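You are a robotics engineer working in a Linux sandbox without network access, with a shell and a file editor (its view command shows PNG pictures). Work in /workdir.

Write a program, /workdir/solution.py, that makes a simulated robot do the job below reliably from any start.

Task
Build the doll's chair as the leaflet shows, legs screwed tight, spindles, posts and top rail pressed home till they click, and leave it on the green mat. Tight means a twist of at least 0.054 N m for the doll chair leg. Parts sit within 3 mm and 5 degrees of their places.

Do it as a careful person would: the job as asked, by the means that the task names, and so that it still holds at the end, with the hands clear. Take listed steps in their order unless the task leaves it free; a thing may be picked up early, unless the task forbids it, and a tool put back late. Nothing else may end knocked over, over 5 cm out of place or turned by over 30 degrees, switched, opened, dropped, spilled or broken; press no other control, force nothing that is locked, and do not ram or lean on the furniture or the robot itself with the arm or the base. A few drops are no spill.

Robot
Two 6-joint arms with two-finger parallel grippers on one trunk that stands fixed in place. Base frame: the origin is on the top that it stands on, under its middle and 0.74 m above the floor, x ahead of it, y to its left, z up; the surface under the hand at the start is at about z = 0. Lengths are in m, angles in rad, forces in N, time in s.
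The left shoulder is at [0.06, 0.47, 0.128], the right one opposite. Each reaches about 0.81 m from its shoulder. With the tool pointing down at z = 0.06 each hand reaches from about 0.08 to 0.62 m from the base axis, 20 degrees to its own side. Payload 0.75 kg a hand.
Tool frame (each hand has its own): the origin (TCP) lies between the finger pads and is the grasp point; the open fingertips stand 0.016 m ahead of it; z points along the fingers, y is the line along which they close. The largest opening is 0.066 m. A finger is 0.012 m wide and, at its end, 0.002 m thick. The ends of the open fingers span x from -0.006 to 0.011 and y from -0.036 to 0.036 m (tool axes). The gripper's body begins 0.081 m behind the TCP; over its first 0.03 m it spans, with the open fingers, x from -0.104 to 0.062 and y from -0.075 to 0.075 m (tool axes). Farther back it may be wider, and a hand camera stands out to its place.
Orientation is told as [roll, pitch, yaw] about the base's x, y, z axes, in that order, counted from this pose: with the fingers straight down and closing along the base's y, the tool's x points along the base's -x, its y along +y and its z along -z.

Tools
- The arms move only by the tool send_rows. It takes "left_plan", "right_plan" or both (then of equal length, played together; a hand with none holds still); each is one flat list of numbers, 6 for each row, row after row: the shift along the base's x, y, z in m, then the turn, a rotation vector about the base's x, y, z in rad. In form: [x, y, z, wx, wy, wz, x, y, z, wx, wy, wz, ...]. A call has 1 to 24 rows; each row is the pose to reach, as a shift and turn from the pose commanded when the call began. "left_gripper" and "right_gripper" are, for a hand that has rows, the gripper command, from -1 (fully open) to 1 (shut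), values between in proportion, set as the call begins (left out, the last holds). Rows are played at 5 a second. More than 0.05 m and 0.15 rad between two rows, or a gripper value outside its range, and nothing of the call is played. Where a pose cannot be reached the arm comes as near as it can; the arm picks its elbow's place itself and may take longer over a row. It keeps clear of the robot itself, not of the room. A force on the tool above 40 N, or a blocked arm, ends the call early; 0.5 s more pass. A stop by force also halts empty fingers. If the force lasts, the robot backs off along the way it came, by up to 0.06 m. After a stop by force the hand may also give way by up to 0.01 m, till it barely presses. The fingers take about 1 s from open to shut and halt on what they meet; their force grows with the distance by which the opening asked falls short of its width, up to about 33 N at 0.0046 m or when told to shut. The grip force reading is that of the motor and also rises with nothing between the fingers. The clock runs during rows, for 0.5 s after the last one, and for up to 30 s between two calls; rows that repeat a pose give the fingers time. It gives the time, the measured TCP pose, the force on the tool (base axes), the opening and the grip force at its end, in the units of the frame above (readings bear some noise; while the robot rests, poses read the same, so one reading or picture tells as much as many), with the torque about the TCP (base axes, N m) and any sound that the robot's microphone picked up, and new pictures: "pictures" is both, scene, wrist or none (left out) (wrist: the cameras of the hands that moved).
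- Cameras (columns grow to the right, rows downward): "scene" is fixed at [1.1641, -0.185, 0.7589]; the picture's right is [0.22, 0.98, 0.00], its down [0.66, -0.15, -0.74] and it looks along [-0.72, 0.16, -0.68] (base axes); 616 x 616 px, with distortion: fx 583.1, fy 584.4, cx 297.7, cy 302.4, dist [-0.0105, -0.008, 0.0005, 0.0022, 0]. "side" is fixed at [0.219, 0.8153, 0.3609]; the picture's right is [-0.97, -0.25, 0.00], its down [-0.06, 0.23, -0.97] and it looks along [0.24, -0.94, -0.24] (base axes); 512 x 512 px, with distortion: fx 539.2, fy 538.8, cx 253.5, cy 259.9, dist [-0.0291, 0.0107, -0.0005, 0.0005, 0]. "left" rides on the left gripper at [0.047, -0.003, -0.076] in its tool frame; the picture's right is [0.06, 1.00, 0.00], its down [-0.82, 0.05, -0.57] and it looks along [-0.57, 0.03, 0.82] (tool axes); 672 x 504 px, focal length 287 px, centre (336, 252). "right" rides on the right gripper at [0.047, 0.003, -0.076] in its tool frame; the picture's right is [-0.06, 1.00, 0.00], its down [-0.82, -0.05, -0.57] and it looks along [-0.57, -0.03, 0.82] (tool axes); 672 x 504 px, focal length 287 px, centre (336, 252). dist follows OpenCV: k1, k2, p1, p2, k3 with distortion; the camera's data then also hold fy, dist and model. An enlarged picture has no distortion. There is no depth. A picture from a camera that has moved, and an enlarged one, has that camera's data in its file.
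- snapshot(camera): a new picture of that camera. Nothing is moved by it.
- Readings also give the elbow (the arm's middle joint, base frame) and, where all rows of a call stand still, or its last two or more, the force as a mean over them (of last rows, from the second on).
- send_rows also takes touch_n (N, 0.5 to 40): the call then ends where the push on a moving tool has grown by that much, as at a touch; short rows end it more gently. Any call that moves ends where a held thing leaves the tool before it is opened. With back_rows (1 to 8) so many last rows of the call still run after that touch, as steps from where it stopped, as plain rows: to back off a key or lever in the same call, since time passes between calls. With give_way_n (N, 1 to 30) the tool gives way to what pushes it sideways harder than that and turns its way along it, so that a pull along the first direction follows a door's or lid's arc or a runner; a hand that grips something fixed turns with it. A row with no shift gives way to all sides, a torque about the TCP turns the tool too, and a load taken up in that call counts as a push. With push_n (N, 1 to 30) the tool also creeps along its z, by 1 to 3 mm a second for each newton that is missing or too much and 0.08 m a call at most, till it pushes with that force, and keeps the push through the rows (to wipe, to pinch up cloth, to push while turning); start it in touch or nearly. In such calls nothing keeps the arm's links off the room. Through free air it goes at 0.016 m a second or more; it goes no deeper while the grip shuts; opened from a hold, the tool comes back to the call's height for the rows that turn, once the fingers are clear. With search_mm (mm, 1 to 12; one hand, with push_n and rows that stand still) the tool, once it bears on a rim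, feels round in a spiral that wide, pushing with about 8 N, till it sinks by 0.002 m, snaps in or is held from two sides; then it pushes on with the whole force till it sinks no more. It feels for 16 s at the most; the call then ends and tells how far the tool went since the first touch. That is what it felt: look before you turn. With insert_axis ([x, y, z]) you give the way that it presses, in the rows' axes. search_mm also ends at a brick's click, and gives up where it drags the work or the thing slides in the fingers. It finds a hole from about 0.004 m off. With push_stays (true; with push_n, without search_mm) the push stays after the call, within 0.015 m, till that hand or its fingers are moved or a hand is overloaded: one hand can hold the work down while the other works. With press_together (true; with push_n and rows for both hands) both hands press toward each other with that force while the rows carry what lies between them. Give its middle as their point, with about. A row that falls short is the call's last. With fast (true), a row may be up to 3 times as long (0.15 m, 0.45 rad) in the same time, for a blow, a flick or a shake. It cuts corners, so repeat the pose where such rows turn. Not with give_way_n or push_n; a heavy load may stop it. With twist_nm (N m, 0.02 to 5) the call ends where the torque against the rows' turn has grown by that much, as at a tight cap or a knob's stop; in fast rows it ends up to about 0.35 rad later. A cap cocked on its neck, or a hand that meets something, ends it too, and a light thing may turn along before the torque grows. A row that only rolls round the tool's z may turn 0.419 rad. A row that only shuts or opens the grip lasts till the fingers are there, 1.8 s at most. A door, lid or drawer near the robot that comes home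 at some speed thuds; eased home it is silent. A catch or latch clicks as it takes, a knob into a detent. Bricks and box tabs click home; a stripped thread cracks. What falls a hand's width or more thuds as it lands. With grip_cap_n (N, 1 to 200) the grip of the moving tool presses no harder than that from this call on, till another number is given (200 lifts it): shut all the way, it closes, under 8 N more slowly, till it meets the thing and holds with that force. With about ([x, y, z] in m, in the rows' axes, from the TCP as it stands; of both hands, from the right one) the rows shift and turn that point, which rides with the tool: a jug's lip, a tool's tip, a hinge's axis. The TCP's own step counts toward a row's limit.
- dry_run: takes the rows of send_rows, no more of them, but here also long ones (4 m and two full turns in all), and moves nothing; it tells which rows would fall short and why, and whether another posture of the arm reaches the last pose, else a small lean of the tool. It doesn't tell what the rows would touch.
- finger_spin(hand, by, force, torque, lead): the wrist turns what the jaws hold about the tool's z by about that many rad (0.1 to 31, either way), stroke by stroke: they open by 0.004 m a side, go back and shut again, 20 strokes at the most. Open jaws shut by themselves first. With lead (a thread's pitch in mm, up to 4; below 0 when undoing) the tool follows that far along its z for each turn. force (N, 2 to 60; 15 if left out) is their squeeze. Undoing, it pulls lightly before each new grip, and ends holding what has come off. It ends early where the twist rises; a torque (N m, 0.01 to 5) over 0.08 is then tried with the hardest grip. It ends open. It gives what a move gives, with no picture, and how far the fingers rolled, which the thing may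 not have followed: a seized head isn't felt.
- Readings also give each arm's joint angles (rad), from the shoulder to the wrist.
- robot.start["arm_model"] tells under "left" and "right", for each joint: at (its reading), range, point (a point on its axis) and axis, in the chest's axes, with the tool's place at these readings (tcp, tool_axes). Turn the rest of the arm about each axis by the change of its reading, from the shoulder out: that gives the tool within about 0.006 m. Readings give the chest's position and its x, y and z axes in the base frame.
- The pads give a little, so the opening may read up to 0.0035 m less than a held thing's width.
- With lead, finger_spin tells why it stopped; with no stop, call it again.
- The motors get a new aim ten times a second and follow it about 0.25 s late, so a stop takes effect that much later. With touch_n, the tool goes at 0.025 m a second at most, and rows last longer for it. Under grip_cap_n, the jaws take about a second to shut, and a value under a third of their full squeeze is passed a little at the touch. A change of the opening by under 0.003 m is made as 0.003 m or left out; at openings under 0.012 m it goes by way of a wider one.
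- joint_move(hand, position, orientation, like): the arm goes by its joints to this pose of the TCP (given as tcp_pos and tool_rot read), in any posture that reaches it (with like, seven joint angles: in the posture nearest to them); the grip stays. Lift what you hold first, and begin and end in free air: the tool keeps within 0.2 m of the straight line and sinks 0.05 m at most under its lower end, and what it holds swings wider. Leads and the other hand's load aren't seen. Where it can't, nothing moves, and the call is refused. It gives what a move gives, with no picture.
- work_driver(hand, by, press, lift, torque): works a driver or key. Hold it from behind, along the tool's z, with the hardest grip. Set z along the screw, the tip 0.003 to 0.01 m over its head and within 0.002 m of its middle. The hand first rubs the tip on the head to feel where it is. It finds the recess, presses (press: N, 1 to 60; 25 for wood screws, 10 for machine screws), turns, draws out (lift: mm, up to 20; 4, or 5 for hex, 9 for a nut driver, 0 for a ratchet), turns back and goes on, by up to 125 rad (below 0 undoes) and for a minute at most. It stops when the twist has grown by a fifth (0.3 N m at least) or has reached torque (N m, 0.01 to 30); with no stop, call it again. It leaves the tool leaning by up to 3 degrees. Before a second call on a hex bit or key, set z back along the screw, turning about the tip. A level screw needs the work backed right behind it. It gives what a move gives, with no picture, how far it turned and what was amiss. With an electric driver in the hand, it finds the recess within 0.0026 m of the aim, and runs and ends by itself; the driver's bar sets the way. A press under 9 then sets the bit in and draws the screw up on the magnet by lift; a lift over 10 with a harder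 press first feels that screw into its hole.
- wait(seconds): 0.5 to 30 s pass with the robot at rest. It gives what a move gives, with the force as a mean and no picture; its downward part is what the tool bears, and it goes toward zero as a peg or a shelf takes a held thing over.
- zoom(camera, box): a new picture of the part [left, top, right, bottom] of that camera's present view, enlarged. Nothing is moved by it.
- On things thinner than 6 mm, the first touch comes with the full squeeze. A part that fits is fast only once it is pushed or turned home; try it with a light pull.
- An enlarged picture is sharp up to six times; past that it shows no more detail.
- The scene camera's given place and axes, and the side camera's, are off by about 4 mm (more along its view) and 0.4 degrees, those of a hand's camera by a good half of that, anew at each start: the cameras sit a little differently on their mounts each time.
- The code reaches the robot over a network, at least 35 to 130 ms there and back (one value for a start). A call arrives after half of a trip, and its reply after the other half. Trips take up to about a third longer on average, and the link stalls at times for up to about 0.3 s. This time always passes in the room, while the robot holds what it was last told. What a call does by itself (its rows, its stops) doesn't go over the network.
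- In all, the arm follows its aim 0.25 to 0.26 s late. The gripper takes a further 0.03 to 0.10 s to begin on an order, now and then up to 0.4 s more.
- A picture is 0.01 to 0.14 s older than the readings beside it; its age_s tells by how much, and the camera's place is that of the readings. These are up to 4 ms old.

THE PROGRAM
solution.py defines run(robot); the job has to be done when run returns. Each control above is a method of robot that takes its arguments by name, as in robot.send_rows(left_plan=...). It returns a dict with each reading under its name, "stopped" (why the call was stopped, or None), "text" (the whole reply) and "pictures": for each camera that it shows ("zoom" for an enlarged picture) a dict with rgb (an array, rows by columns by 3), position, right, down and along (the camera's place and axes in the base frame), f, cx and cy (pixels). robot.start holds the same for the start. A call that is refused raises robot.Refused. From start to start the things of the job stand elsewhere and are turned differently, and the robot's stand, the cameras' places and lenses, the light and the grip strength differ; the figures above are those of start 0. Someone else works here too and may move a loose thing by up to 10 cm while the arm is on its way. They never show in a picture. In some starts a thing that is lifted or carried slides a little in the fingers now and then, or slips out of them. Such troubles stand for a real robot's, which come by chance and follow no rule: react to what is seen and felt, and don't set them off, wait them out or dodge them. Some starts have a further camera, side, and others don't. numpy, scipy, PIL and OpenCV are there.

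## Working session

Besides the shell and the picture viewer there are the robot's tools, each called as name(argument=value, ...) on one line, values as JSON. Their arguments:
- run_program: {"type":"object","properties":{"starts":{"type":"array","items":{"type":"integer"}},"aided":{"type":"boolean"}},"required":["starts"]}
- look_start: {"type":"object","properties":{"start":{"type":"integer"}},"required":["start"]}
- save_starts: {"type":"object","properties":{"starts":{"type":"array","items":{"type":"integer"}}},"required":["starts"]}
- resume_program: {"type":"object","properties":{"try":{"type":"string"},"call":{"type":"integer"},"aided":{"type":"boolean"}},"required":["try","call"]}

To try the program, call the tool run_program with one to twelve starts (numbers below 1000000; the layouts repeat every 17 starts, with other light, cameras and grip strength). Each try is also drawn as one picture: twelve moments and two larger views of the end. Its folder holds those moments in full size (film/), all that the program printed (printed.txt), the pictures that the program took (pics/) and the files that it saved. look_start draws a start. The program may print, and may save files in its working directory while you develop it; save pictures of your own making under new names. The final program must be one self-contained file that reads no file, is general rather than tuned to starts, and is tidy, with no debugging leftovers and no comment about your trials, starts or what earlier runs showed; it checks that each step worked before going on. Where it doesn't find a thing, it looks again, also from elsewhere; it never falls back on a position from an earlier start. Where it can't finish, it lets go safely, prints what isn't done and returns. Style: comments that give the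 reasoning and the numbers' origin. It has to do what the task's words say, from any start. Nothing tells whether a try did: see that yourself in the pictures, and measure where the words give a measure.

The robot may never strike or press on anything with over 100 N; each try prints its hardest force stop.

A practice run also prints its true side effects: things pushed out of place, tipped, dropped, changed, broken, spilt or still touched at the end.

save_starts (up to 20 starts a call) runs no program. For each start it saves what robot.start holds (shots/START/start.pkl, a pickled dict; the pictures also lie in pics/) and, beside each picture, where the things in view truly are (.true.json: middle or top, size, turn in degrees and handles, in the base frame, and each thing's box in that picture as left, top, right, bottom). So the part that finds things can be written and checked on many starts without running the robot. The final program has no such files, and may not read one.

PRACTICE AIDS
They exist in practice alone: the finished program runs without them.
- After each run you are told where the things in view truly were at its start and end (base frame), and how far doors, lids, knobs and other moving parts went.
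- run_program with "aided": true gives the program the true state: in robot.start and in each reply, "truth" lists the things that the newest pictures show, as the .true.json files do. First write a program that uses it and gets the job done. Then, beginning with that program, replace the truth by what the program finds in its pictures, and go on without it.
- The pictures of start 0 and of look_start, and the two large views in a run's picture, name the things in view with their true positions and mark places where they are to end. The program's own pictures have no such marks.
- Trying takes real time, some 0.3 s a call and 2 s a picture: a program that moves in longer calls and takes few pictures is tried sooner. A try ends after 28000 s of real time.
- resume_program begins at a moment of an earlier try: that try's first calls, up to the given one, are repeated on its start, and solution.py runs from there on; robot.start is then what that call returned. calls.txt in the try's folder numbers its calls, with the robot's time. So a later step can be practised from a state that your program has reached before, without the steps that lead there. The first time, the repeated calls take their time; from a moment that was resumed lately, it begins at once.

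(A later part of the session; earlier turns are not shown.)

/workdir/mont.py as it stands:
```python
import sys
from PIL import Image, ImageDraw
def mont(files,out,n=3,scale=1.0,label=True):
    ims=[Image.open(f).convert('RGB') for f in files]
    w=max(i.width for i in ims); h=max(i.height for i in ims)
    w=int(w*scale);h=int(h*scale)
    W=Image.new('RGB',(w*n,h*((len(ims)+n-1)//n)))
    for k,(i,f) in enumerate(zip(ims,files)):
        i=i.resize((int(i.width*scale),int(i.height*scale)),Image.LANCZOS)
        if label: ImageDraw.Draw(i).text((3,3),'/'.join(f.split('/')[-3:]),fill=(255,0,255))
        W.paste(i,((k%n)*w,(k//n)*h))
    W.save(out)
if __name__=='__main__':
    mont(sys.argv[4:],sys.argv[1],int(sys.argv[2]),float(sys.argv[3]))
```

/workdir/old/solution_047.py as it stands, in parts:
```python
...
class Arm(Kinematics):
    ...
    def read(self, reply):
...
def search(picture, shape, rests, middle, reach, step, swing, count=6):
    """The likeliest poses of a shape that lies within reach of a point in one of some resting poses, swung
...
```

```bash
cd /workdir; cat src/c_move.py | sed -n 1,270p
```

```text
STICKY = np.array([0, 1, 1, 0, 0, 0], bool)  # shoulder and elbow have a wide friction band
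STIFFNESS = np.array([150, 300, 300, 55, 55, 10])  # N m / rad, from pressing on the table


class Arm(Kinematics):
    """One arm with its camera. Its poses are the true ones, as far as they are calibrated;
    self.motors is the model by which the robot reads and commands."""

    # Spread of the errors: joint zeros, the foot's place and lean, the camera's place and axes.
    SPREAD = np.r_[0.015, 0.01, 0.01, [0.05] * 3, [0.005] * 3, [0.008] * 2, [0.002] * 3, [0.003] * 3]

    def __init__(self, cell, side):
        start = cell.robot.start
        super().__init__(start, side)
        self.cell, self.name, self.motors = cell, side, Kinematics(start, side)
        self.read(start)
        self.given_mount = inv(self.motors.forward(self.q)) @ camera_pose(start["pictures"][side])
        self.correct(np.zeros(len(self.SPREAD)))
        self.lens = Picture(start["pictures"][side], self)
        self.aim = self.q             # commanded joints
        self.way = np.ones(6)         # the way each joint last moved
        self.bias = np.zeros((2, 6))  # lag beyond the model's, moving down and up
        self.unloaded = self.bias
        self.grasp = 0.0              # the opening with which it took its load

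    def correct(self, errors):
        self.errors = errors
        self.zeros, self.shoulder = errors[:6], self.motors.shoulder + errors[6:9]
        self.stand = rot([errors[9], errors[10], 0])
        self.mount = self.given_mount @ stepped(np.eye(4), errors[11:])

    def stance(self, given):
        """The posture in which a picture with that given camera pose was taken."""
        q = self.motors.inverse(given @ inv(self.given_mount), self.q)
        return self.q if q is None or np.abs(q - self.q).max() > 0.03 else q

    def camera(self, q=None):
        return self.forward(self.q if q is None else q) @ self.mount

    def read(self, reply):
        side = self.name
        if side + "_tcp_pos" not in reply:
            return
        axes = Rotation.from_euler("xyz", reply[side + "_tool_rot"]).as_matrix() @ DOWN
        coarse = np.array(reply[side + "_joint angles"])[JOINTS] * self.signs
        fine = self.motors.inverse(pose(reply[side + "_tcp_pos"], axes), coarse)
        # The joint readings come in steps of 1.5 mrad; the tool's pose is read more finely.
        self.q = fine if fine is not None and np.abs(fine - coarse).max() < 0.03 else coarse
        self.opening = reply[side + "_gripper_width"]
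        self.squeeze = reply[side + "_grasp_force"]
        self.force = np.array(reply[side + "_contact_force"])
        self.twist = float(np.dot(reply[side + "_wrist_torque"], axes[:, 2]))

    @property
    def T(self):
        return self.forward(self.q)

    @property
    def hand_balls(self):
        """Balls of the hand and of what it holds (tool frame)."""
        back = inv(self.T)
        load = [part.balls(back @ part.T) for part in self.cell.parts if part.rides_with(self)]
        return np.vstack([PALM, finger_balls(self.opening)] + load)

    def lag(self, q, way):
        """How far the joints rest from their aim: they sag under gravity, and friction holds them
        back by a band that grows with the load (figures from moving each joint to and fro)."""
        _, fore, tool, _, wrist, _ = self.frames(q)
        reach = norm((wrist - self.shoulder)[:2])
        hand = -self.jacobian(q, wrist + tool[:, 2])[2, 3:5]
        sag = np.r_[0, 0.038 * reach, 0.009 * norm(fore[:2, 2]), 0.01 * hand, 0]
        band = np.r_[0.001, 0.028 * reach, 0.007, 0, 0, 0]
        return sag - band * way + self.bias[(way > 0).astype(int), range(6)]

    def swing(self, q):
        """Go by the joints; this also fixes the commanded pose anew."""
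        T = self.motors.forward(q)
        like = np.insert(q * self.signs, 2, 0.0)
        self.cell.call("joint_move", hand=self.name, position=T[:3, 3].tolist(), like=like.tolist(),
                       orientation=Rotation.from_matrix(T[:3, :3] @ DOWN).as_euler("xyz").tolist())
        self.aim = np.array(q)

    def command(self, aims, **options):
        """Send commanded postures as rows, 24 to a call, with more between those too far apart."""
        rows = [self.aim]
        for aim in aims:
            step = difference(self.motors.forward(aim), self.motors.forward(rows[-1]))
            count = int(max(norm(step[:3]) / 0.045, norm(step[3:]) / 0.135)) + 1
            rows += list(np.linspace(rows[-1], aim, count + 1)[1:])
        for first in range(1, len(rows), 24):
            start, part = self.motors.forward(self.aim), rows[first:first + 24]
            plan = np.concatenate([difference(self.motors.forward(q), start) for q in part])
            reply = self.send(plan, part[-1], **options)
        return reply

    def send(self, plan, aim, **options):
        reply = self.cell.call("send_rows", **{self.name + "_plan": plan.tolist()}, **options)
        self.aim = self.q if reply["stopped"] else aim  # a stop makes the measured pose the commanded one
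        if reply["stopped"]:
            raise Trouble(f"the {self.name} arm {reply['stopped']}")
        return reply

    def follow(self, postures, free=True, **options):
        """Pass through postures, commanding ahead of them by the lag that each joint will have.
        After a move through free air the lag that is left improves the model."""
        aims, last = [], self.q
        for q in postures:
            moved = np.abs(q - last) > 0.0007
            self.way = np.where(moved, np.sign(q - last), self.way)
            last = np.where(moved, q, last)
            aims.append(q - self.lag(q, self.way))
        if free:
            # The robot ignores steps under about 1 mm and 5 mrad. A last step that stays inside
            # the shoulder's friction band moves nothing, but makes it take up the exact aim.
            aims += [aims[-1] - [0, 0.008 * self.way[1], 0, 0, 0, 0], aims[-1]]
        reply = self.command(aims, **options)
        if free:
            left = self.q - self.aim - self.lag(self.q, self.way)
            if np.abs(left).max() > 0.15:  # several times any sag
                raise Trouble(f"the {self.name} arm does not follow")
            self.bias[(self.way > 0).astype(int), range(6)] += left * STICKY
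            self.bias += left * [0.6, 0, 0, 0.4, 0.4, 0.4]  # these scatter by 2 mrad: average them
        return reply

    def settle(self, T, point=(0, 0, 0), tolerance=0.0006, tries=12):
        """Correct until a point of the tool frame is where the pose T has it."""
        for attempt in range(tries + 1):
            at = apply(self.T, point)
            miss = np.r_[apply(T, point) - at, difference(T, self.T)[3:]]
            near = abs(miss[2]) < 2 * tolerance and norm(miss[3:]) < 0.012
            if attempt == tries or near and norm(miss[:2]) < tolerance:
                return
            # The last bit is left to the joints that do not stick.
            used = ~STICKY if near and norm(miss[:2]) < 0.002 else np.ones(6, bool)
            weights = np.array([1, 1, 0.3, 0.04, 0.04, 0.04])
            step = np.linalg.lstsq(self.jacobian(self.q, at) * used * weights[:, None], miss * weights, rcond=1e-4)[0]
            self.follow([self.q + step])

    def relax(self):
        """Aim at the middle of the friction bands: from their edges the joints creep by up to 10 mm."""
        middle = (self.lag(self.q, np.ones(6)) + self.lag(self.q, -np.ones(6))) / 2
        self.command([np.where(STICKY, self.q - middle, self.aim)])

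    def jaws(self, opening, force=200):
        """Options of a move that opens the fingers to a width, or shuts them (0) with a force."""
        return {self.name + "_gripper": float(np.clip(1 - opening / 0.033, -1, 1)), "grip_cap_n": force}

    def grip(self, opening, force=200, rows=4):
        return self.command([self.aim] * rows, **self.jaws(opening, force))

    def take(self, part, force, pressing=False):
        """Shut the fingers on a part. If they are pressing on the table, they slide along it under the part."""
        if not pressing:
            self.relax()
        self.grip(0, force, 6)
        self.grasp, self.unloaded = self.opening, self.bias.copy()
        if abs(self.opening - part.across(inv(part.T) @ self.T)) > 0.005:
            raise Trouble(f"the fingers missed the {part.name}")

    def holds(self):
        return abs(self.opening - self.grasp) < 0.004

    def lean(self, point, force):
        """Change of the aim at which the springy joints push with a force at a point."""
        return self.jacobian(self.q, point)[:3].T @ force / STIFFNESS

    def roll(self, angle):
        """Turn the wrist's last joint alone, which may go 0.419 rad a row."""
        count, axis = int(abs(angle) / 0.41) + 1, self.motors.forward(self.aim)[:3, 2]
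        plan = np.concatenate([np.r_[0, 0, 0, axis * angle * (i + 1) / count] for i in range(count)])
        self.send(plan, self.aim + np.eye(6)[5] * angle)

    def spaced(self, corners, speed=1.0):
        """Postures along a path through corners, eased at both ends and inside a row's limits."""
        fine = np.vstack([np.linspace(a, b, 20, endpoint=False) for a, b in zip(corners, corners[1:])] + [corners[-1]])
        _, _, tool, _, _, tcp = self.frames(fine)
        cost = np.max([np.linalg.norm(np.diff(tcp, axis=0), axis=1) / 0.03,
                       np.linalg.norm(np.diff(tool, axis=0), axis=(1, 2)) / np.sqrt(2) / 0.095,
                       np.abs(np.diff(fine, axis=0)).max(1) / 0.12], axis=0)
        run = np.r_[0, np.cumsum(cost + 1e-9)]
        t = np.linspace(0, 1, int(np.ceil(run[-1] / speed)) + 1)[1:]
        at = (t - 0.45 * np.sin(2 * np.pi * t) / (2 * np.pi)) * run[-1]
        return list(np.stack([np.interp(at, run, fine[:, j]) for j in range(6)], axis=1))

    def straight(self, A, B, near, step=0.005):
        """Postures on the straight way from pose A (left out) to pose B, or None if out of reach."""
        gap, postures = difference(B, A), []
        count = int(max(norm(gap[:3]), 0.2 * norm(gap[3:])) / step) + 1
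        for share in np.linspace(0, 1, count + 1)[1:]:
            q = self.inverse(stepped(A, share * gap), near)
            if q is None or self.room(q) < -0.05 or np.abs(q - near).max() > 0.5:
                return None
            postures.append(q)
            near = q
        return postures

    def glide(self, poses, step=0.005, **options):
        """Go straight to a tool pose, or through several, by that step a row."""
        postures, last = [self.q], self.T
        for T in np.reshape(poses, (-1, 4, 4)):
            more, last = self.straight(last, T, postures[-1], step), T
            if more is None:
                raise Trouble(f"the {self.name} arm cannot reach that far")
            postures += more
        return self.follow(postures[1:], **options)

    def clearance(self, q, obstacles, hand):
        """Least gap between the obstacles and the arm at postures q (..., 6), with those hand balls."""
        centres, radii = self.body(q, hand)
        return np.min([(distance(centres) - radii).min(-1) for distance in obstacles], axis=0)

    def balls(self, q=None):
        return np.column_stack(self.body(self.q if q is None else q, self.hand_balls))

    def bare(self, q):
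        """The balls of the arm without its load."""
        return np.column_stack(self.body(q, np.vstack([PALM, finger_balls(self.opening)])))

    def rate(self, poses, obstacles, opening):
        """How well the arm can take tool poses in turn: 1 with ample room, 0 or less if not at all."""
        postures = []
        for T in poses:
            postures.append(self.posture(T))
            if postures[-1] is None or np.abs(postures[-1] - postures[max(len(postures) - 2, 0)]).max() > 1:
                return -9.0
        gap = self.clearance(np.array(postures), obstacles, PALM).min() / 0.03
        if gap > 0:
            skin = np.vstack([apply(T, finger_skin(opening)) for T in poses])
            gap = min(gap, min(distance(skin).min() for distance in obstacles) / 0.008, 1)
        return gap * (0.5 + 0.5 * min(min(self.room(q) for q in postures) / 0.4, 1))

    def route(self, start, goal, obstacles, margin=0.03):
        """Corners of a joint path that keeps the margin, or near its ends as much of it as they have.
        Trees of random postures grow from both ends till they meet."""
        hand, tips, draw = self.hand_balls, np.array([start, goal]), self.cell.draw
        ends = self.clearance(tips, obstacles, hand)

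        def free(a, b):
            q = np.linspace(a, b, int(np.abs(b - a).max() / 0.03) + 3)
            away = np.abs(q[:, None] - tips).max(-1)
            needed = np.minimum(margin, (ends - 0.002 + 1.3 * margin * away).min(-1))
            return all(np.all(self.clearance(q[::step], obstacles, hand) >= needed[::step]) for step in (-6, 1))

        def shortened(path):
            skip = next(i for i in range(len(path) - 1, 0, -1) if i == 1 or free(path[0], path[i]))
            return path[:1] + (shortened(path[skip:]) if skip < len(path) - 1 else path[-1:])

        if free(start, goal):
            return [start, goal]
        trees = [[[start]], [[goal]]]
        for spread in np.linspace(0.15, 1.0, 900):
            fewest = min(trees, key=len)
            if draw.random() < 0.6:
                via = start + (goal - start) * draw.uniform(-0.1, 1.1, 6) + 0.5 * spread * draw.normal(size=6)
            else:
                via = fewest[draw.integers(len(fewest))][-1] + 0.15 * draw.normal(size=6)
            via, joined = np.clip(via, self.low, self.high), []
            for tree in trees if free(via, via) else ():
                for path in sorted(tree, key=lambda path: norm(path[-1] - via) + 0.2 * len(path))[:3]:
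                    if free(path[-1], via):
                        tree.append(path + [via])
                        joined.append(tree[-1])
                        break
            if len(joined) == 2:
                return shortened(joined[0] + joined[1][-2::-1])
        if margin < 0.012:
            raise Trouble(f"no free way for the {self.name} arm")
        return self.route(start, goal, obstacles, margin / 2)
```

```bash
cd /workdir; ls runs/047_start105/film; grep -v "send_rows$\|zoom$\|snapshot$\|joint_move$" runs/047_start105/calls.txt | head; rm -f view/a.png; P=runs/047_start105/pics; python3 mont.py view/a.png 5 0.45 $P/787_right.png $(for n in 788 803 804 805 806 807 808 809 810 811 813 815 819 820 831 832 833 839 840; do echo $P/${n}_zoom.png; done)
```

```text
00_0s.png
01_36s.png
02_108s.png
03_191s.png
04_299s.png
05_460s.png
06_708s.png
07_872s.png
08_1088s.png
09_1339s.png
10_1740s.png
11_2095s.png
```

View /workdir/view/a.png

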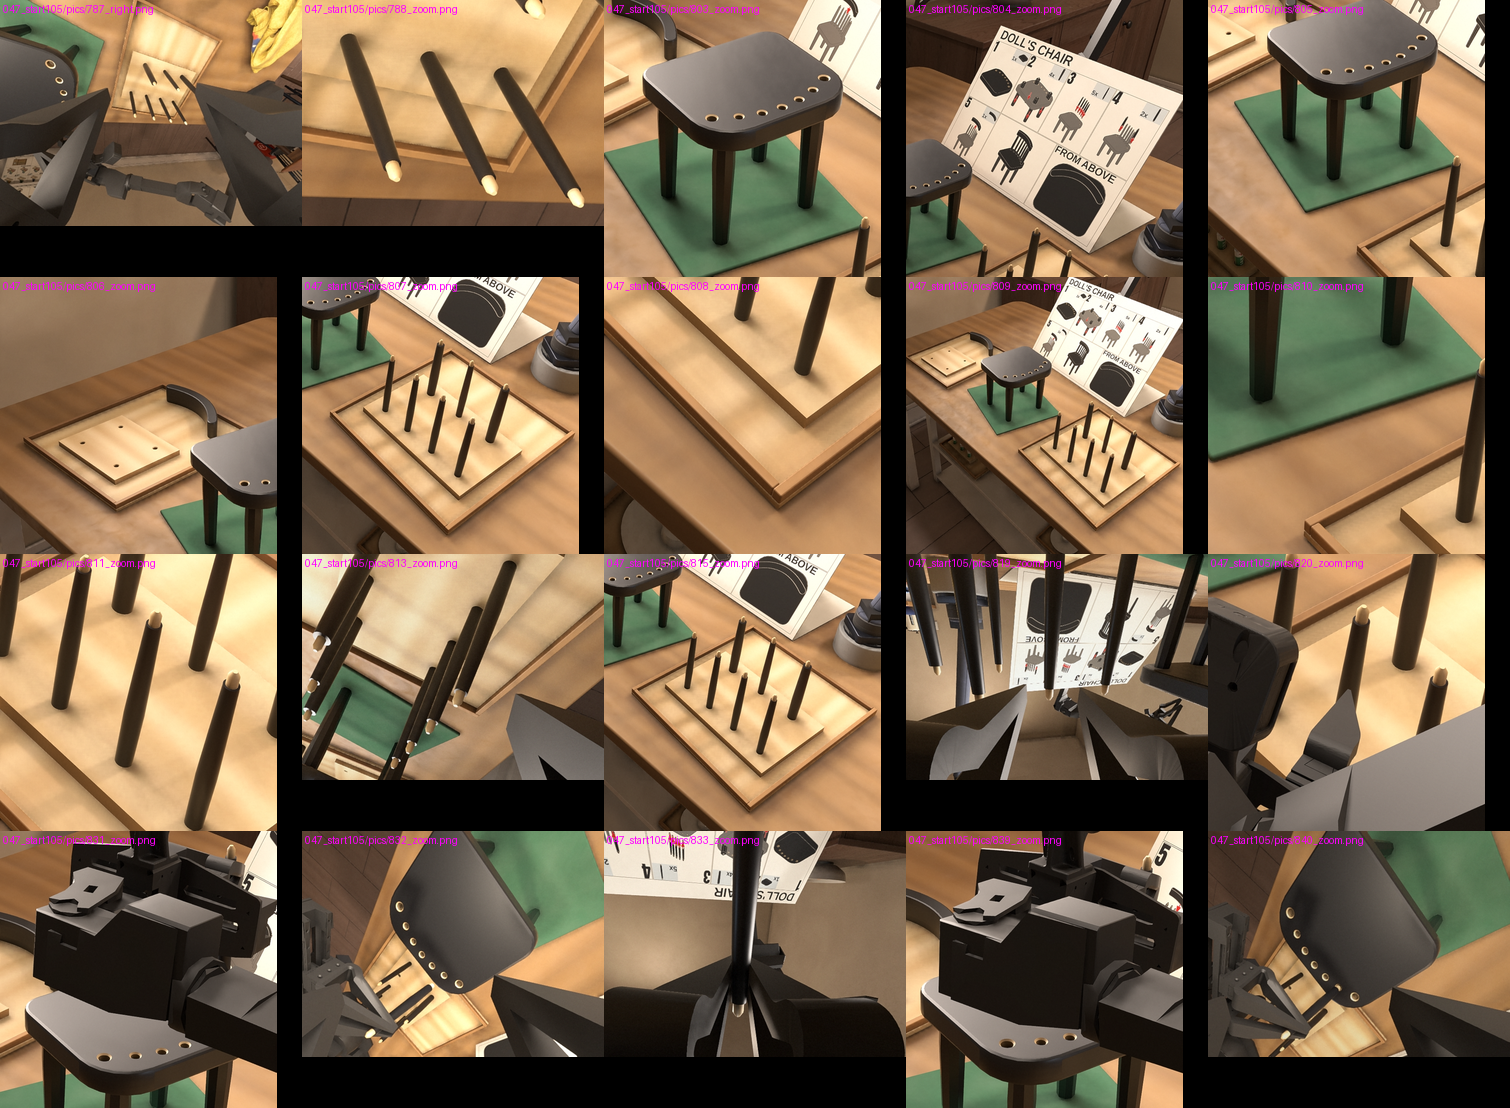

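```bash
cd /workdir; rm -f view/a.png; P=runs/047_start105/pics; python3 mont.py view/a.png 4 0.6 $(for n in 1276 1277 1299 1300 1301 1302 1325 1326 1327 1328 1338 1339 1340 1341 1359 1360; do echo $P/${n}_zoom.png; done)
```

```text
(no output)
```

View /workdir/view/a.png

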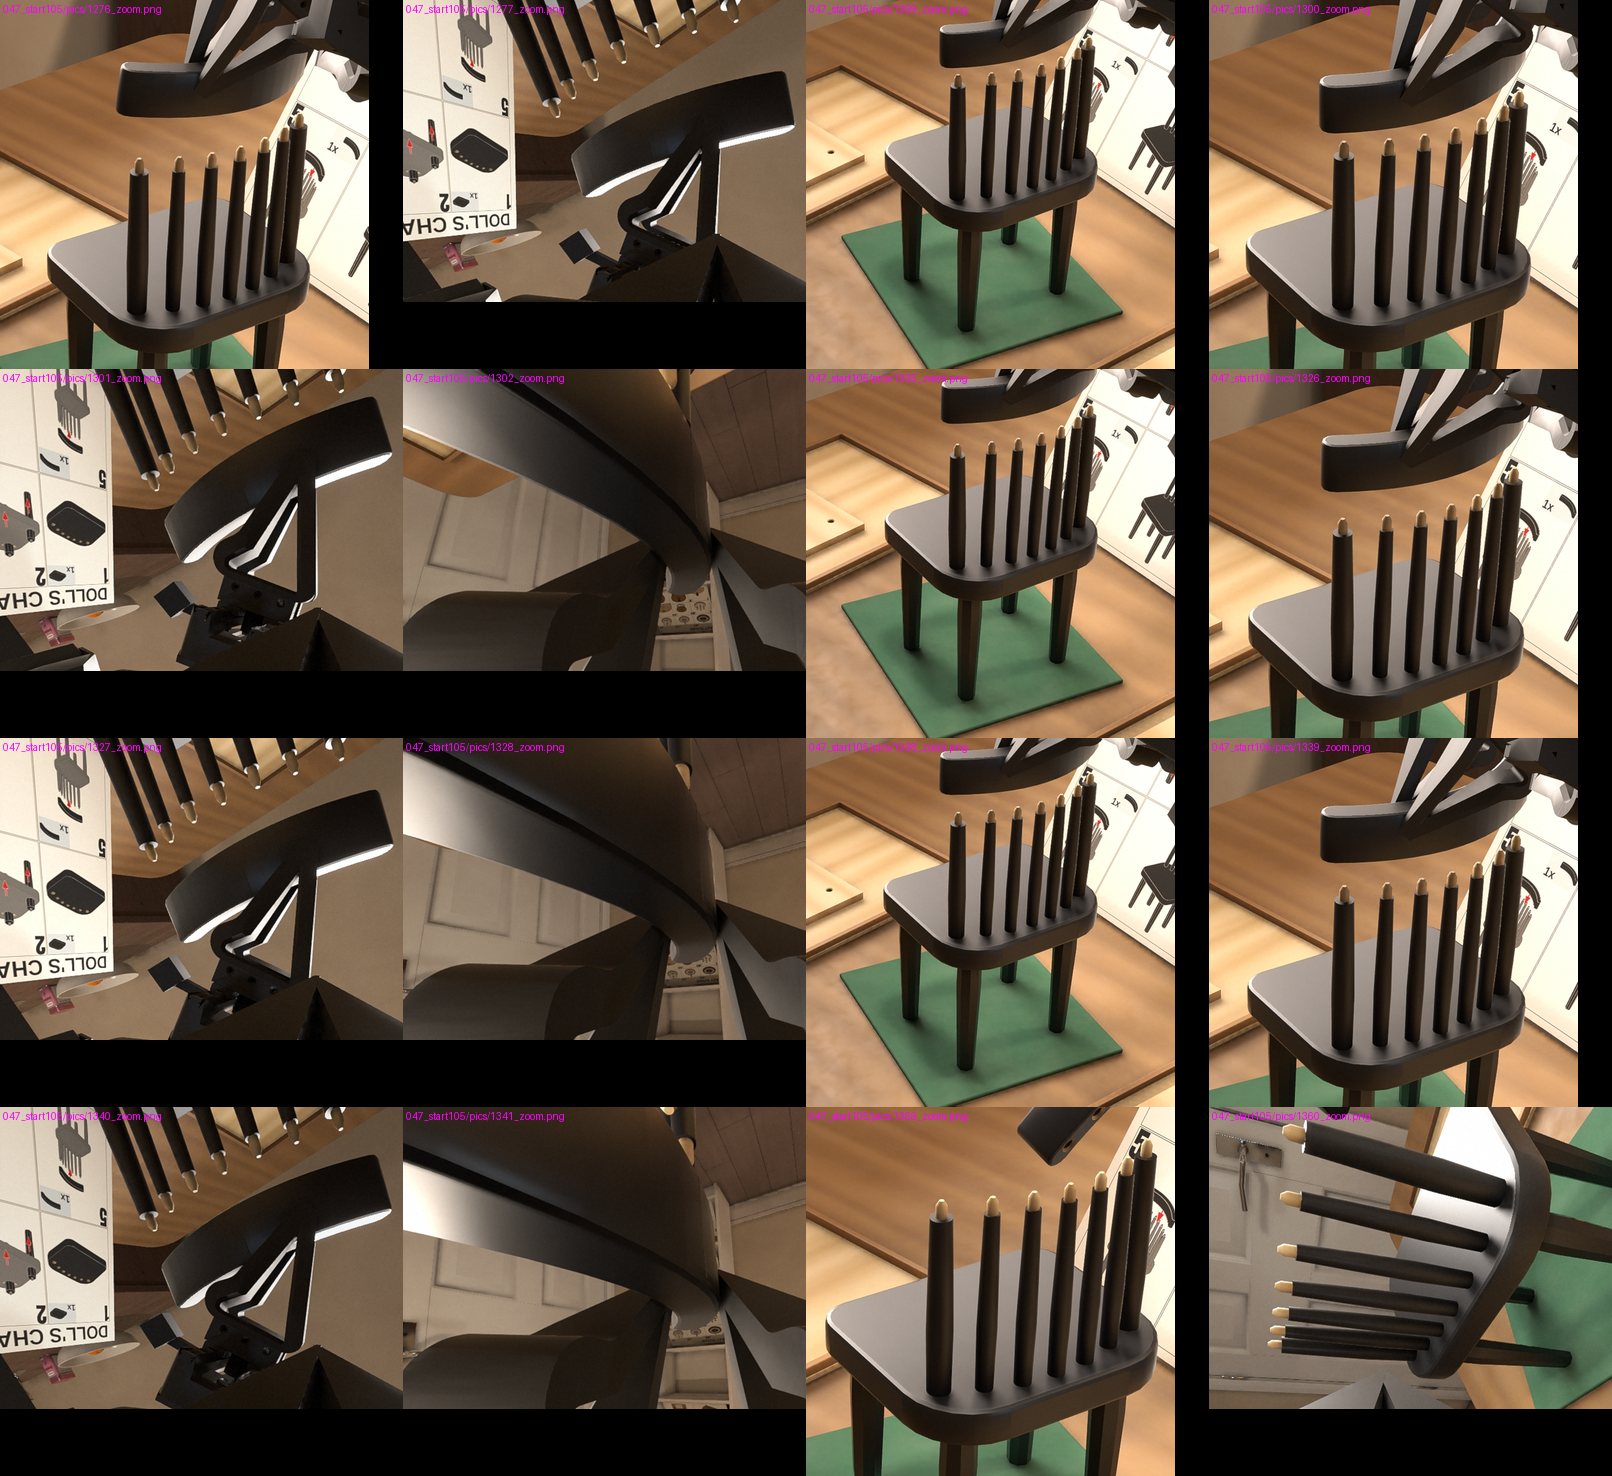

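```bash
cd /workdir
cat > solution.py <<'E'
def run(robot):
    s = robot.start
    print(s["text"][:1500])
    print(s["left_joint angles"] if "left_joint angles" in s else None)
    r = robot.snapshot(camera="scene")
    for t in r.get("truth", []):
        print(str(t)[:260])
E
```

```text
(no output)
```

resume_program(try="047_start102", call=1131, aided=true)

```text
start 102: the program ran to its end; ended at 1616 s after 1 calls; force stops 0; side effects: doll seat is still touched; doll post0 is still touched; picture: runs/048_start102/film.png
truly, at the start (base frame, m): green mat top [0.434, -0.086, 0.005], turned 139.0 degrees; doll chair seat middle [0.434, -0.086, 0.016], turned 139.0 degrees; doll chair leg middle [0.743, -0.251, 0.074], turned 139.0 degrees; doll chair leg middle [0.675, -0.192, 0.074], turned 139.0 degrees; doll chair leg middle [0.694, -0.308, 0.074], turned 139.0 degrees; doll chair leg middle [0.626, -0.249, 0.074], turned 139.0 degrees; corner post middle [0.261, 0.074, 0.069], turned 145.0 degrees; thin spindle middle [0.325, 0.139, 0.069], turned 145.0 degrees; thin spindle middle [0.284, 0.167, 0.069], turned 145.0 degrees; thin spindle middle [0.212, 0.108, 0.069], turned 145.0 degrees; thin spindle middle [0.243, 0.196, 0.069], turned 145.0 degrees; thin spindle middle [0.202, 0.225, 0.069], turned 145.0 degrees; corner post middle [0.163, 0.142, 0.069], turned 145.0 degrees; top rail middle [0.602, -0.345, 0.021], turned 139.0 degrees; leaflet middle [0.189, -0.297, 0.133], turned 144.0 degrees; spindle tray middle [0.223, 0.124, 0.008], turned 145.0 degrees
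truly, at the end (base frame, m): green mat top [0.433, -0.087, 0.005], turned 139.0 degrees; doll chair seat middle [0.421, -0.067, 0.141], turned 25.0 degrees; doll chair leg middle [0.494, -0.086, 0.071], turned 21.0 degrees; doll chair leg middle [0.451, -0.009, 0.071], turned 26.0 degrees; doll chair leg middle [0.357, -0.053, 0.071], turned -77.0 degrees; doll chair leg middle [0.389, -0.135, 0.071], turned 26.0 degrees; corner post middle [0.466, -0.008, 0.214], turned 177.0 degrees; thin spindle middle [0.397, -0.017, 0.205], turned 146.0 degrees; thin spindle middle [0.379, -0.028, 0.205], turned 147.0 degrees; thin spindle middle [0.439, -0.007, 0.205], turned -175.0 degrees; thin spindle middle [0.363, -0.043, 0.205], turned 140.0 degrees; thin spindle middle [0.417, -0.01, 0.205], turned 158.0 degrees; corner post middle [0.348, -0.062, 0.205], turned -86.0 degrees; top rail middle [0.568, -0.356, 0.021], turned 139.0 degrees; green mat middle [0.433, -0.087, 0.003], turned 139.0 degrees; leg tray middle [0.62, -0.297, 0.008], turned 139.0 degrees
1.71 times; it has an f, cx and cy of its own
[0.555, 0.653, 0.0, 1.098, 1.534, 1.197, -1.714]
{'name': 'green mat', 'top': [0.433, -0.087, 0.005], 'size': [0.22, 0.2], 'yaw': 139.0}
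{'name': 'doll chair seat', 'centre': [0.421, -0.067, 0.141], 'size': [0.164, 0.14, 0.022], 'yaw': 25.0, 'tilt': 0, 'foot_top_z': [0.13, 0.152]}
{'name': 'doll chair leg', 'centre': [0.494, -0.086, 0.071], 'size': [0.022, 0.022, 0.132], 'yaw': 21.0, 'tilt': 0, 'foot_top_z': [0.005, 0.137]}
{'name': 'doll chair leg', 'centre': [0.451, -0.009, 0.071], 'size': [0.022, 0.022, 0.132], 'yaw': 26.0, 'tilt': 0, 'foot_top_z': [0.005, 0.137]}
{'name': 'doll chair leg', 'centre': [0.357, -0.053, 0.071], 'size': [0.022, 0.022, 0.132], 'yaw': -77.0, 'tilt': 0, 'foot_top_z': [0.005, 0.137]}
{'name': 'doll chair leg', 'centre': [0.389, -0.135, 0.071], 'size': [0.022, 0.022, 0.132], 'yaw': 26.0, 'tilt': 0, 'foot_top_z': [0.005, 0.137]}
{'name': 'corner post', 'centre': [0.466, -0.008, 0.214], 'size': [0.015, 0.015, 0.124], 'yaw': 177.0, 'tilt': 2, 'foot_top_z': [0.152, 0.276]}
{'name': 'thin spindle', 'centre': [0.397, -0.017, 0.205], 'size': [0.011, 0.011, 0.124], 'yaw': 146.0, 'tilt': 0, 'foot_top_z': [0.143, 0.267]}
{'name': 'thin spindle', 'centre': [0.379, -0.028, 0.205], 'size': [0.011, 0.011, 0.124], 'yaw': 147.0, 'tilt': 0, 'foot_top_z': [0.143, 0.267]}
{'name': 'thin spindle', 'centre': [0.439, -0.007, 0.205], 'size': [0.011, 0.011, 0.124], 'yaw': -175.0, 'tilt': 0, 'foot_top_z': [0.143, 0.267]}
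{'name': 'thin spindle', 'centre': [0.363, -0.043, 0.205], 'size': [0.011, 0.011, 0.124], 'yaw': 140.0, 'tilt': 0, 'foot_top_z': [0.143, 0.267]}
{'name': 'thin spindle', 'centre': [0.417, -0.01, 0.205], 'size': [0.011, 0.011, 0.124], 'yaw': 158.0, 'tilt': 0, 'foot_top_z': [0.143, 0.267]}
{'name': 'corner post', 'centre': [0.348, -0.062, 0.205], 'size': [0.015, 0.015, 0.124], 'yaw': -86.0, 'tilt': 0, 'foot_top_z': [0.143, 0.267]}
{'name': 'top rail', 'centre': [0.568, -0.356, 0.021], 'size': [0.159, 0.04, 0.03], 'yaw': 139.0, 'tilt': 0, 'foot_top_z': [0.006, 0.036]}
{'name': 'green mat', 'centre': [0.433, -0.087, 0.003], 'size': [0.22, 0.2, 0.005], 'yaw': 139.0, 'tilt': 0, 'foot_top_z': [0.0, 0.005]}
{'name': 'leg tray', 'centre': [0.62, -0.297, 0.008], 'size': [0.25, 0.29, 0.015], 'yaw': 139.0, 'tilt': 0, 'foot_top_z': [0.0, 0.015]}
```

```bash
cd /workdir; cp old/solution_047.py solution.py
python3 - <<'E'
import glob,re
rows=[]
for d in sorted(glob.glob('runs/04[3456]_start*')):
    try: L=open(d+'/notes.txt').read().split('\n')
    except: continue
    last=None; ent=None
    for i,l in enumerate(L):
        if ' push ' in l: last=l
        if ' entered ' in l: ent=l
        if '] started ' in l:
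            m=re.search(r'push (\d+) \[(.*?)\]',last); miss=[float(x) for x in m.group(2).split(',')]
            v=[float(x) for x in re.search(r'started \[(.*?)\]',l).group(1).split(',')]
            q=re.search(r'\] \[(.*?)\]$',l).group(1)
            nxt=[x for x in L[i+1:i+40] if 'pressed' in x or 'TROUBLE' in x.upper()][:1]
            rows.append((miss[2],v[2],d[5:],l.split(']')[0],m.group(1),miss[:2],v[:2],q,ent.split('entered')[1],nxt[0][:110] if nxt else ''))
rows.sort()
import numpy as np
print(len(rows), np.percentile([r[0] for r in rows],[0,1,5,25,50,75,95,100]))
for r in rows[:16]: print(r)
print()
for r in sorted(rows,key=lambda r:-r[1])[:10]: print(r)
E
```

```text
223 [-2.7   -2.078 -1.19  -0.1    0.4    0.7    1.3    3.7  ]
(-2.7, 1.9, '046_start95', '[1063 1623s', '12', [-0.2, 0.3], [-0.6, -0.2], '0.78 0.55 0.78', ' [0.3, -0.7, 1.4]', '[1084 1648s] pressed 0.48 1 None')
(-2.3, 1.5, '046_start98', '[1188 1715s', '12', [0.3, -1.0], [-0.1, 0.2], '0.79 0.72 0.59', ' [-1.2, -1.5, 1.1]', '[1202 1731s] pressed 0.48 1 None')
(-2.1, 2.2, '043_start46', '[795 1196s', '12', [0.7, -0.5], [-0.3, -0.1], '0.78 0.64 0.21', ' [-0.1, -0.1, -1.6]', '[812 1215s] pressed 0.5 1 ([0.384, -0.032, 0.205], 145.0, 1, [0.143, 0.267])')
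(-2.0, 2.1, '043_start46', '[725 1107s', '12', [0.2, -1.0], [-0.3, 0.0], '0.85 0.69 0.77', ' [-0.0, 0.0, -0.6]', '[742 1125s] pressed 0.5 1 ([0.371, -0.048, 0.205], 159.0, 1, [0.143, 0.267])')
(-1.8, 1.3, '044_start65', '[933 1352s', '12', [0.8, -0.5], [-1.9, 0.6], '0.84 0.3  0.26', ' [0.0, 0.1, -0.8]', '[956 1374s] pressed 0.5 1 ([0.382, -0.006, 0.205], 128.0, 1, [0.143, 0.267])')
(-1.8, 1.4, '043_start42', '[840 1254s', '12', [0.3, 0.5], [-0.5, 1.0], '0.71 0.57 0.33', ' [-0.1, 0.1, -1.6]', '[860 1274s] pressed 0.48 1 ([0.396, -0.031, 0.205], 137.0, 1, [0.143, 0.267])')
(-1.4, 0.1, '046_start95', '[997 1529s', '12', [-0.1, 0.8], [-1.1, -0.5], '0.75 0.74', ' [0.8, -1.8, 1.6]', '[1016 1550s] pressed 0.5 1 None')
(-1.4, 1.9, '043_start42', '[923 1349s', '12', [1.4, 0.5], [-2.4, 1.7], '0.77 0.73 0.37', ' [-0.9, 0.6, -1.4]', '[943 1369s] pressed 0.5 1 ([0.409, -0.011, 0.205], 137.0, 3, [0.143, 0.267])')
(-1.3, 1.3, '046_start88', '[1060 1604s', '12', [-1.2, -1.1], [-0.2, -0.5], '0.62 0.65 0.49', ' [0.5, -0.1, -0.5]', '[1078 1624s] pressed 0.5 1 None')
(-1.2, 0.9, '046_start96', '[861 1255s', '12', [-0.6, -0.3], [-0.0, 0.0], '0.79 0.55 0.39', ' [0.0, -0.3, -0.0]', '[876 1272s] pressed 0.48 1 None')
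(-1.2, 1.4, '043_start52', '[772 1078s', '12', [1.1, -0.7], [-0.1, 0.7], '0.9  0.72 0.29', ' [0.6, -0.9, -1.0]', '[790 1096s] pressed 0.5 1 ([0.316, -0.032, 0.205], 121.0, 1, [0.143, 0.267])')
(-1.2, 1.6, '043_start44', '[889 1339s', '12', [0.3, -0.1], [-0.4, -0.2], '0.75 0.55', ' [-0.0, 0.1, -0.9]', '[909 1361s] pressed 0.5 1 ([0.421, -0.039, 0.205], 146.0, 2, [0.143, 0.267])')
(-1.1, 1.2, '045_start73', '[1135 1680s', '12', [-0.4, -0.1], [0.3, -0.5], '0.62 0.56 0.85', ' [0.3, 1.0, 1.0]', '[1155 1700s] pressed 0.5 1 ([0.413, -0.005, 0.205], -64.0, 0, [0.143, 0.267])')
(-0.9, 1.1, '043_start50', '[834 1274s', '12', [0.5, -0.2], [-0.1, -0.0], '0.89 0.58 0.19', ' [-0.2, -0.2, -1.3]', '[852 1294s] pressed 0.5 1 ([0.382, -0.014, 0.205], 134.0, 2, [0.143, 0.267])')
(-0.8, 0.6, '046_start98', '[1054 1518s', '12', [0.4, 0.1], [-0.0, -0.3], '0.8  0.78', ' [-0.1, -0.1, -0.5]', '[1075 1543s] pressed 0.5 1 None')
(-0.8, 3.9, '043_start46', '[1105 1628s', '12', [0.4, 1.0], [2.1, -0.7], '0.68 0.54 0.65', ' [0.1, -0.0, -2.7]', "[1116 1636s] !! TROUBLE the post stands beside its hole ['<lambda>:2367', 'fit_upright:2153', 'start_upright:2")

(-0.8, 3.9, '043_start46', '[1105 1628s', '12', [0.4, 1.0], [2.1, -0.7], '0.68 0.54 0.65', ' [0.1, -0.0, -2.7]', "[1116 1636s] !! TROUBLE the post stands beside its hole ['<lambda>:2367', 'fit_upright:2153', 'start_upright:2")
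(0.9, 3.7, '043_start46', '[1116 1636s', '18', [0.4, 0.6], [1.3, -1.1], '0.71 0.49 0.55', ' [0.1, -0.0, -2.7]', "[1116 1636s] !! TROUBLE the post stands beside its hole ['<lambda>:2367', 'fit_upright:2153', 'start_upright:2")
(-2.1, 2.2, '043_start46', '[795 1196s', '12', [0.7, -0.5], [-0.3, -0.1], '0.78 0.64 0.21', ' [-0.1, -0.1, -1.6]', '[812 1215s] pressed 0.5 1 ([0.384, -0.032, 0.205], 145.0, 1, [0.143, 0.267])')
(-2.0, 2.1, '043_start46', '[725 1107s', '12', [0.2, -1.0], [-0.3, 0.0], '0.85 0.69 0.77', ' [-0.0, 0.0, -0.6]', '[742 1125s] pressed 0.5 1 ([0.371, -0.048, 0.205], 159.0, 1, [0.143, 0.267])')
(-2.7, 1.9, '046_start95', '[1063 1623s', '12', [-0.2, 0.3], [-0.6, -0.2], '0.78 0.55 0.78', ' [0.3, -0.7, 1.4]', '[1084 1648s] pressed 0.48 1 None')
(-1.4, 1.9, '043_start42', '[923 1349s', '12', [1.4, 0.5], [-2.4, 1.7], '0.77 0.73 0.37', ' [-0.9, 0.6, -1.4]', '[943 1369s] pressed 0.5 1 ([0.409, -0.011, 0.205], 137.0, 3, [0.143, 0.267])')
(-1.2, 1.6, '043_start44', '[889 1339s', '12', [0.3, -0.1], [-0.4, -0.2], '0.75 0.55', ' [-0.0, 0.1, -0.9]', '[909 1361s] pressed 0.5 1 ([0.421, -0.039, 0.205], 146.0, 2, [0.143, 0.267])')
(-2.3, 1.5, '046_start98', '[1188 1715s', '12', [0.3, -1.0], [-0.1, 0.2], '0.79 0.72 0.59', ' [-1.2, -1.5, 1.1]', '[1202 1731s] pressed 0.48 1 None')
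(-1.8, 1.4, '043_start42', '[840 1254s', '12', [0.3, 0.5], [-0.5, 1.0], '0.71 0.57 0.33', ' [-0.1, 0.1, -1.6]', '[860 1274s] pressed 0.48 1 ([0.396, -0.031, 0.205], 137.0, 1, [0.143, 0.267])')
(-1.2, 1.4, '043_start52', '[772 1078s', '12', [1.1, -0.7], [-0.1, 0.7], '0.9  0.72 0.29', ' [0.6, -0.9, -1.0]', '[790 1096s] pressed 0.5 1 ([0.316, -0.032, 0.205], 121.0, 1, [0.143, 0.267])')
```

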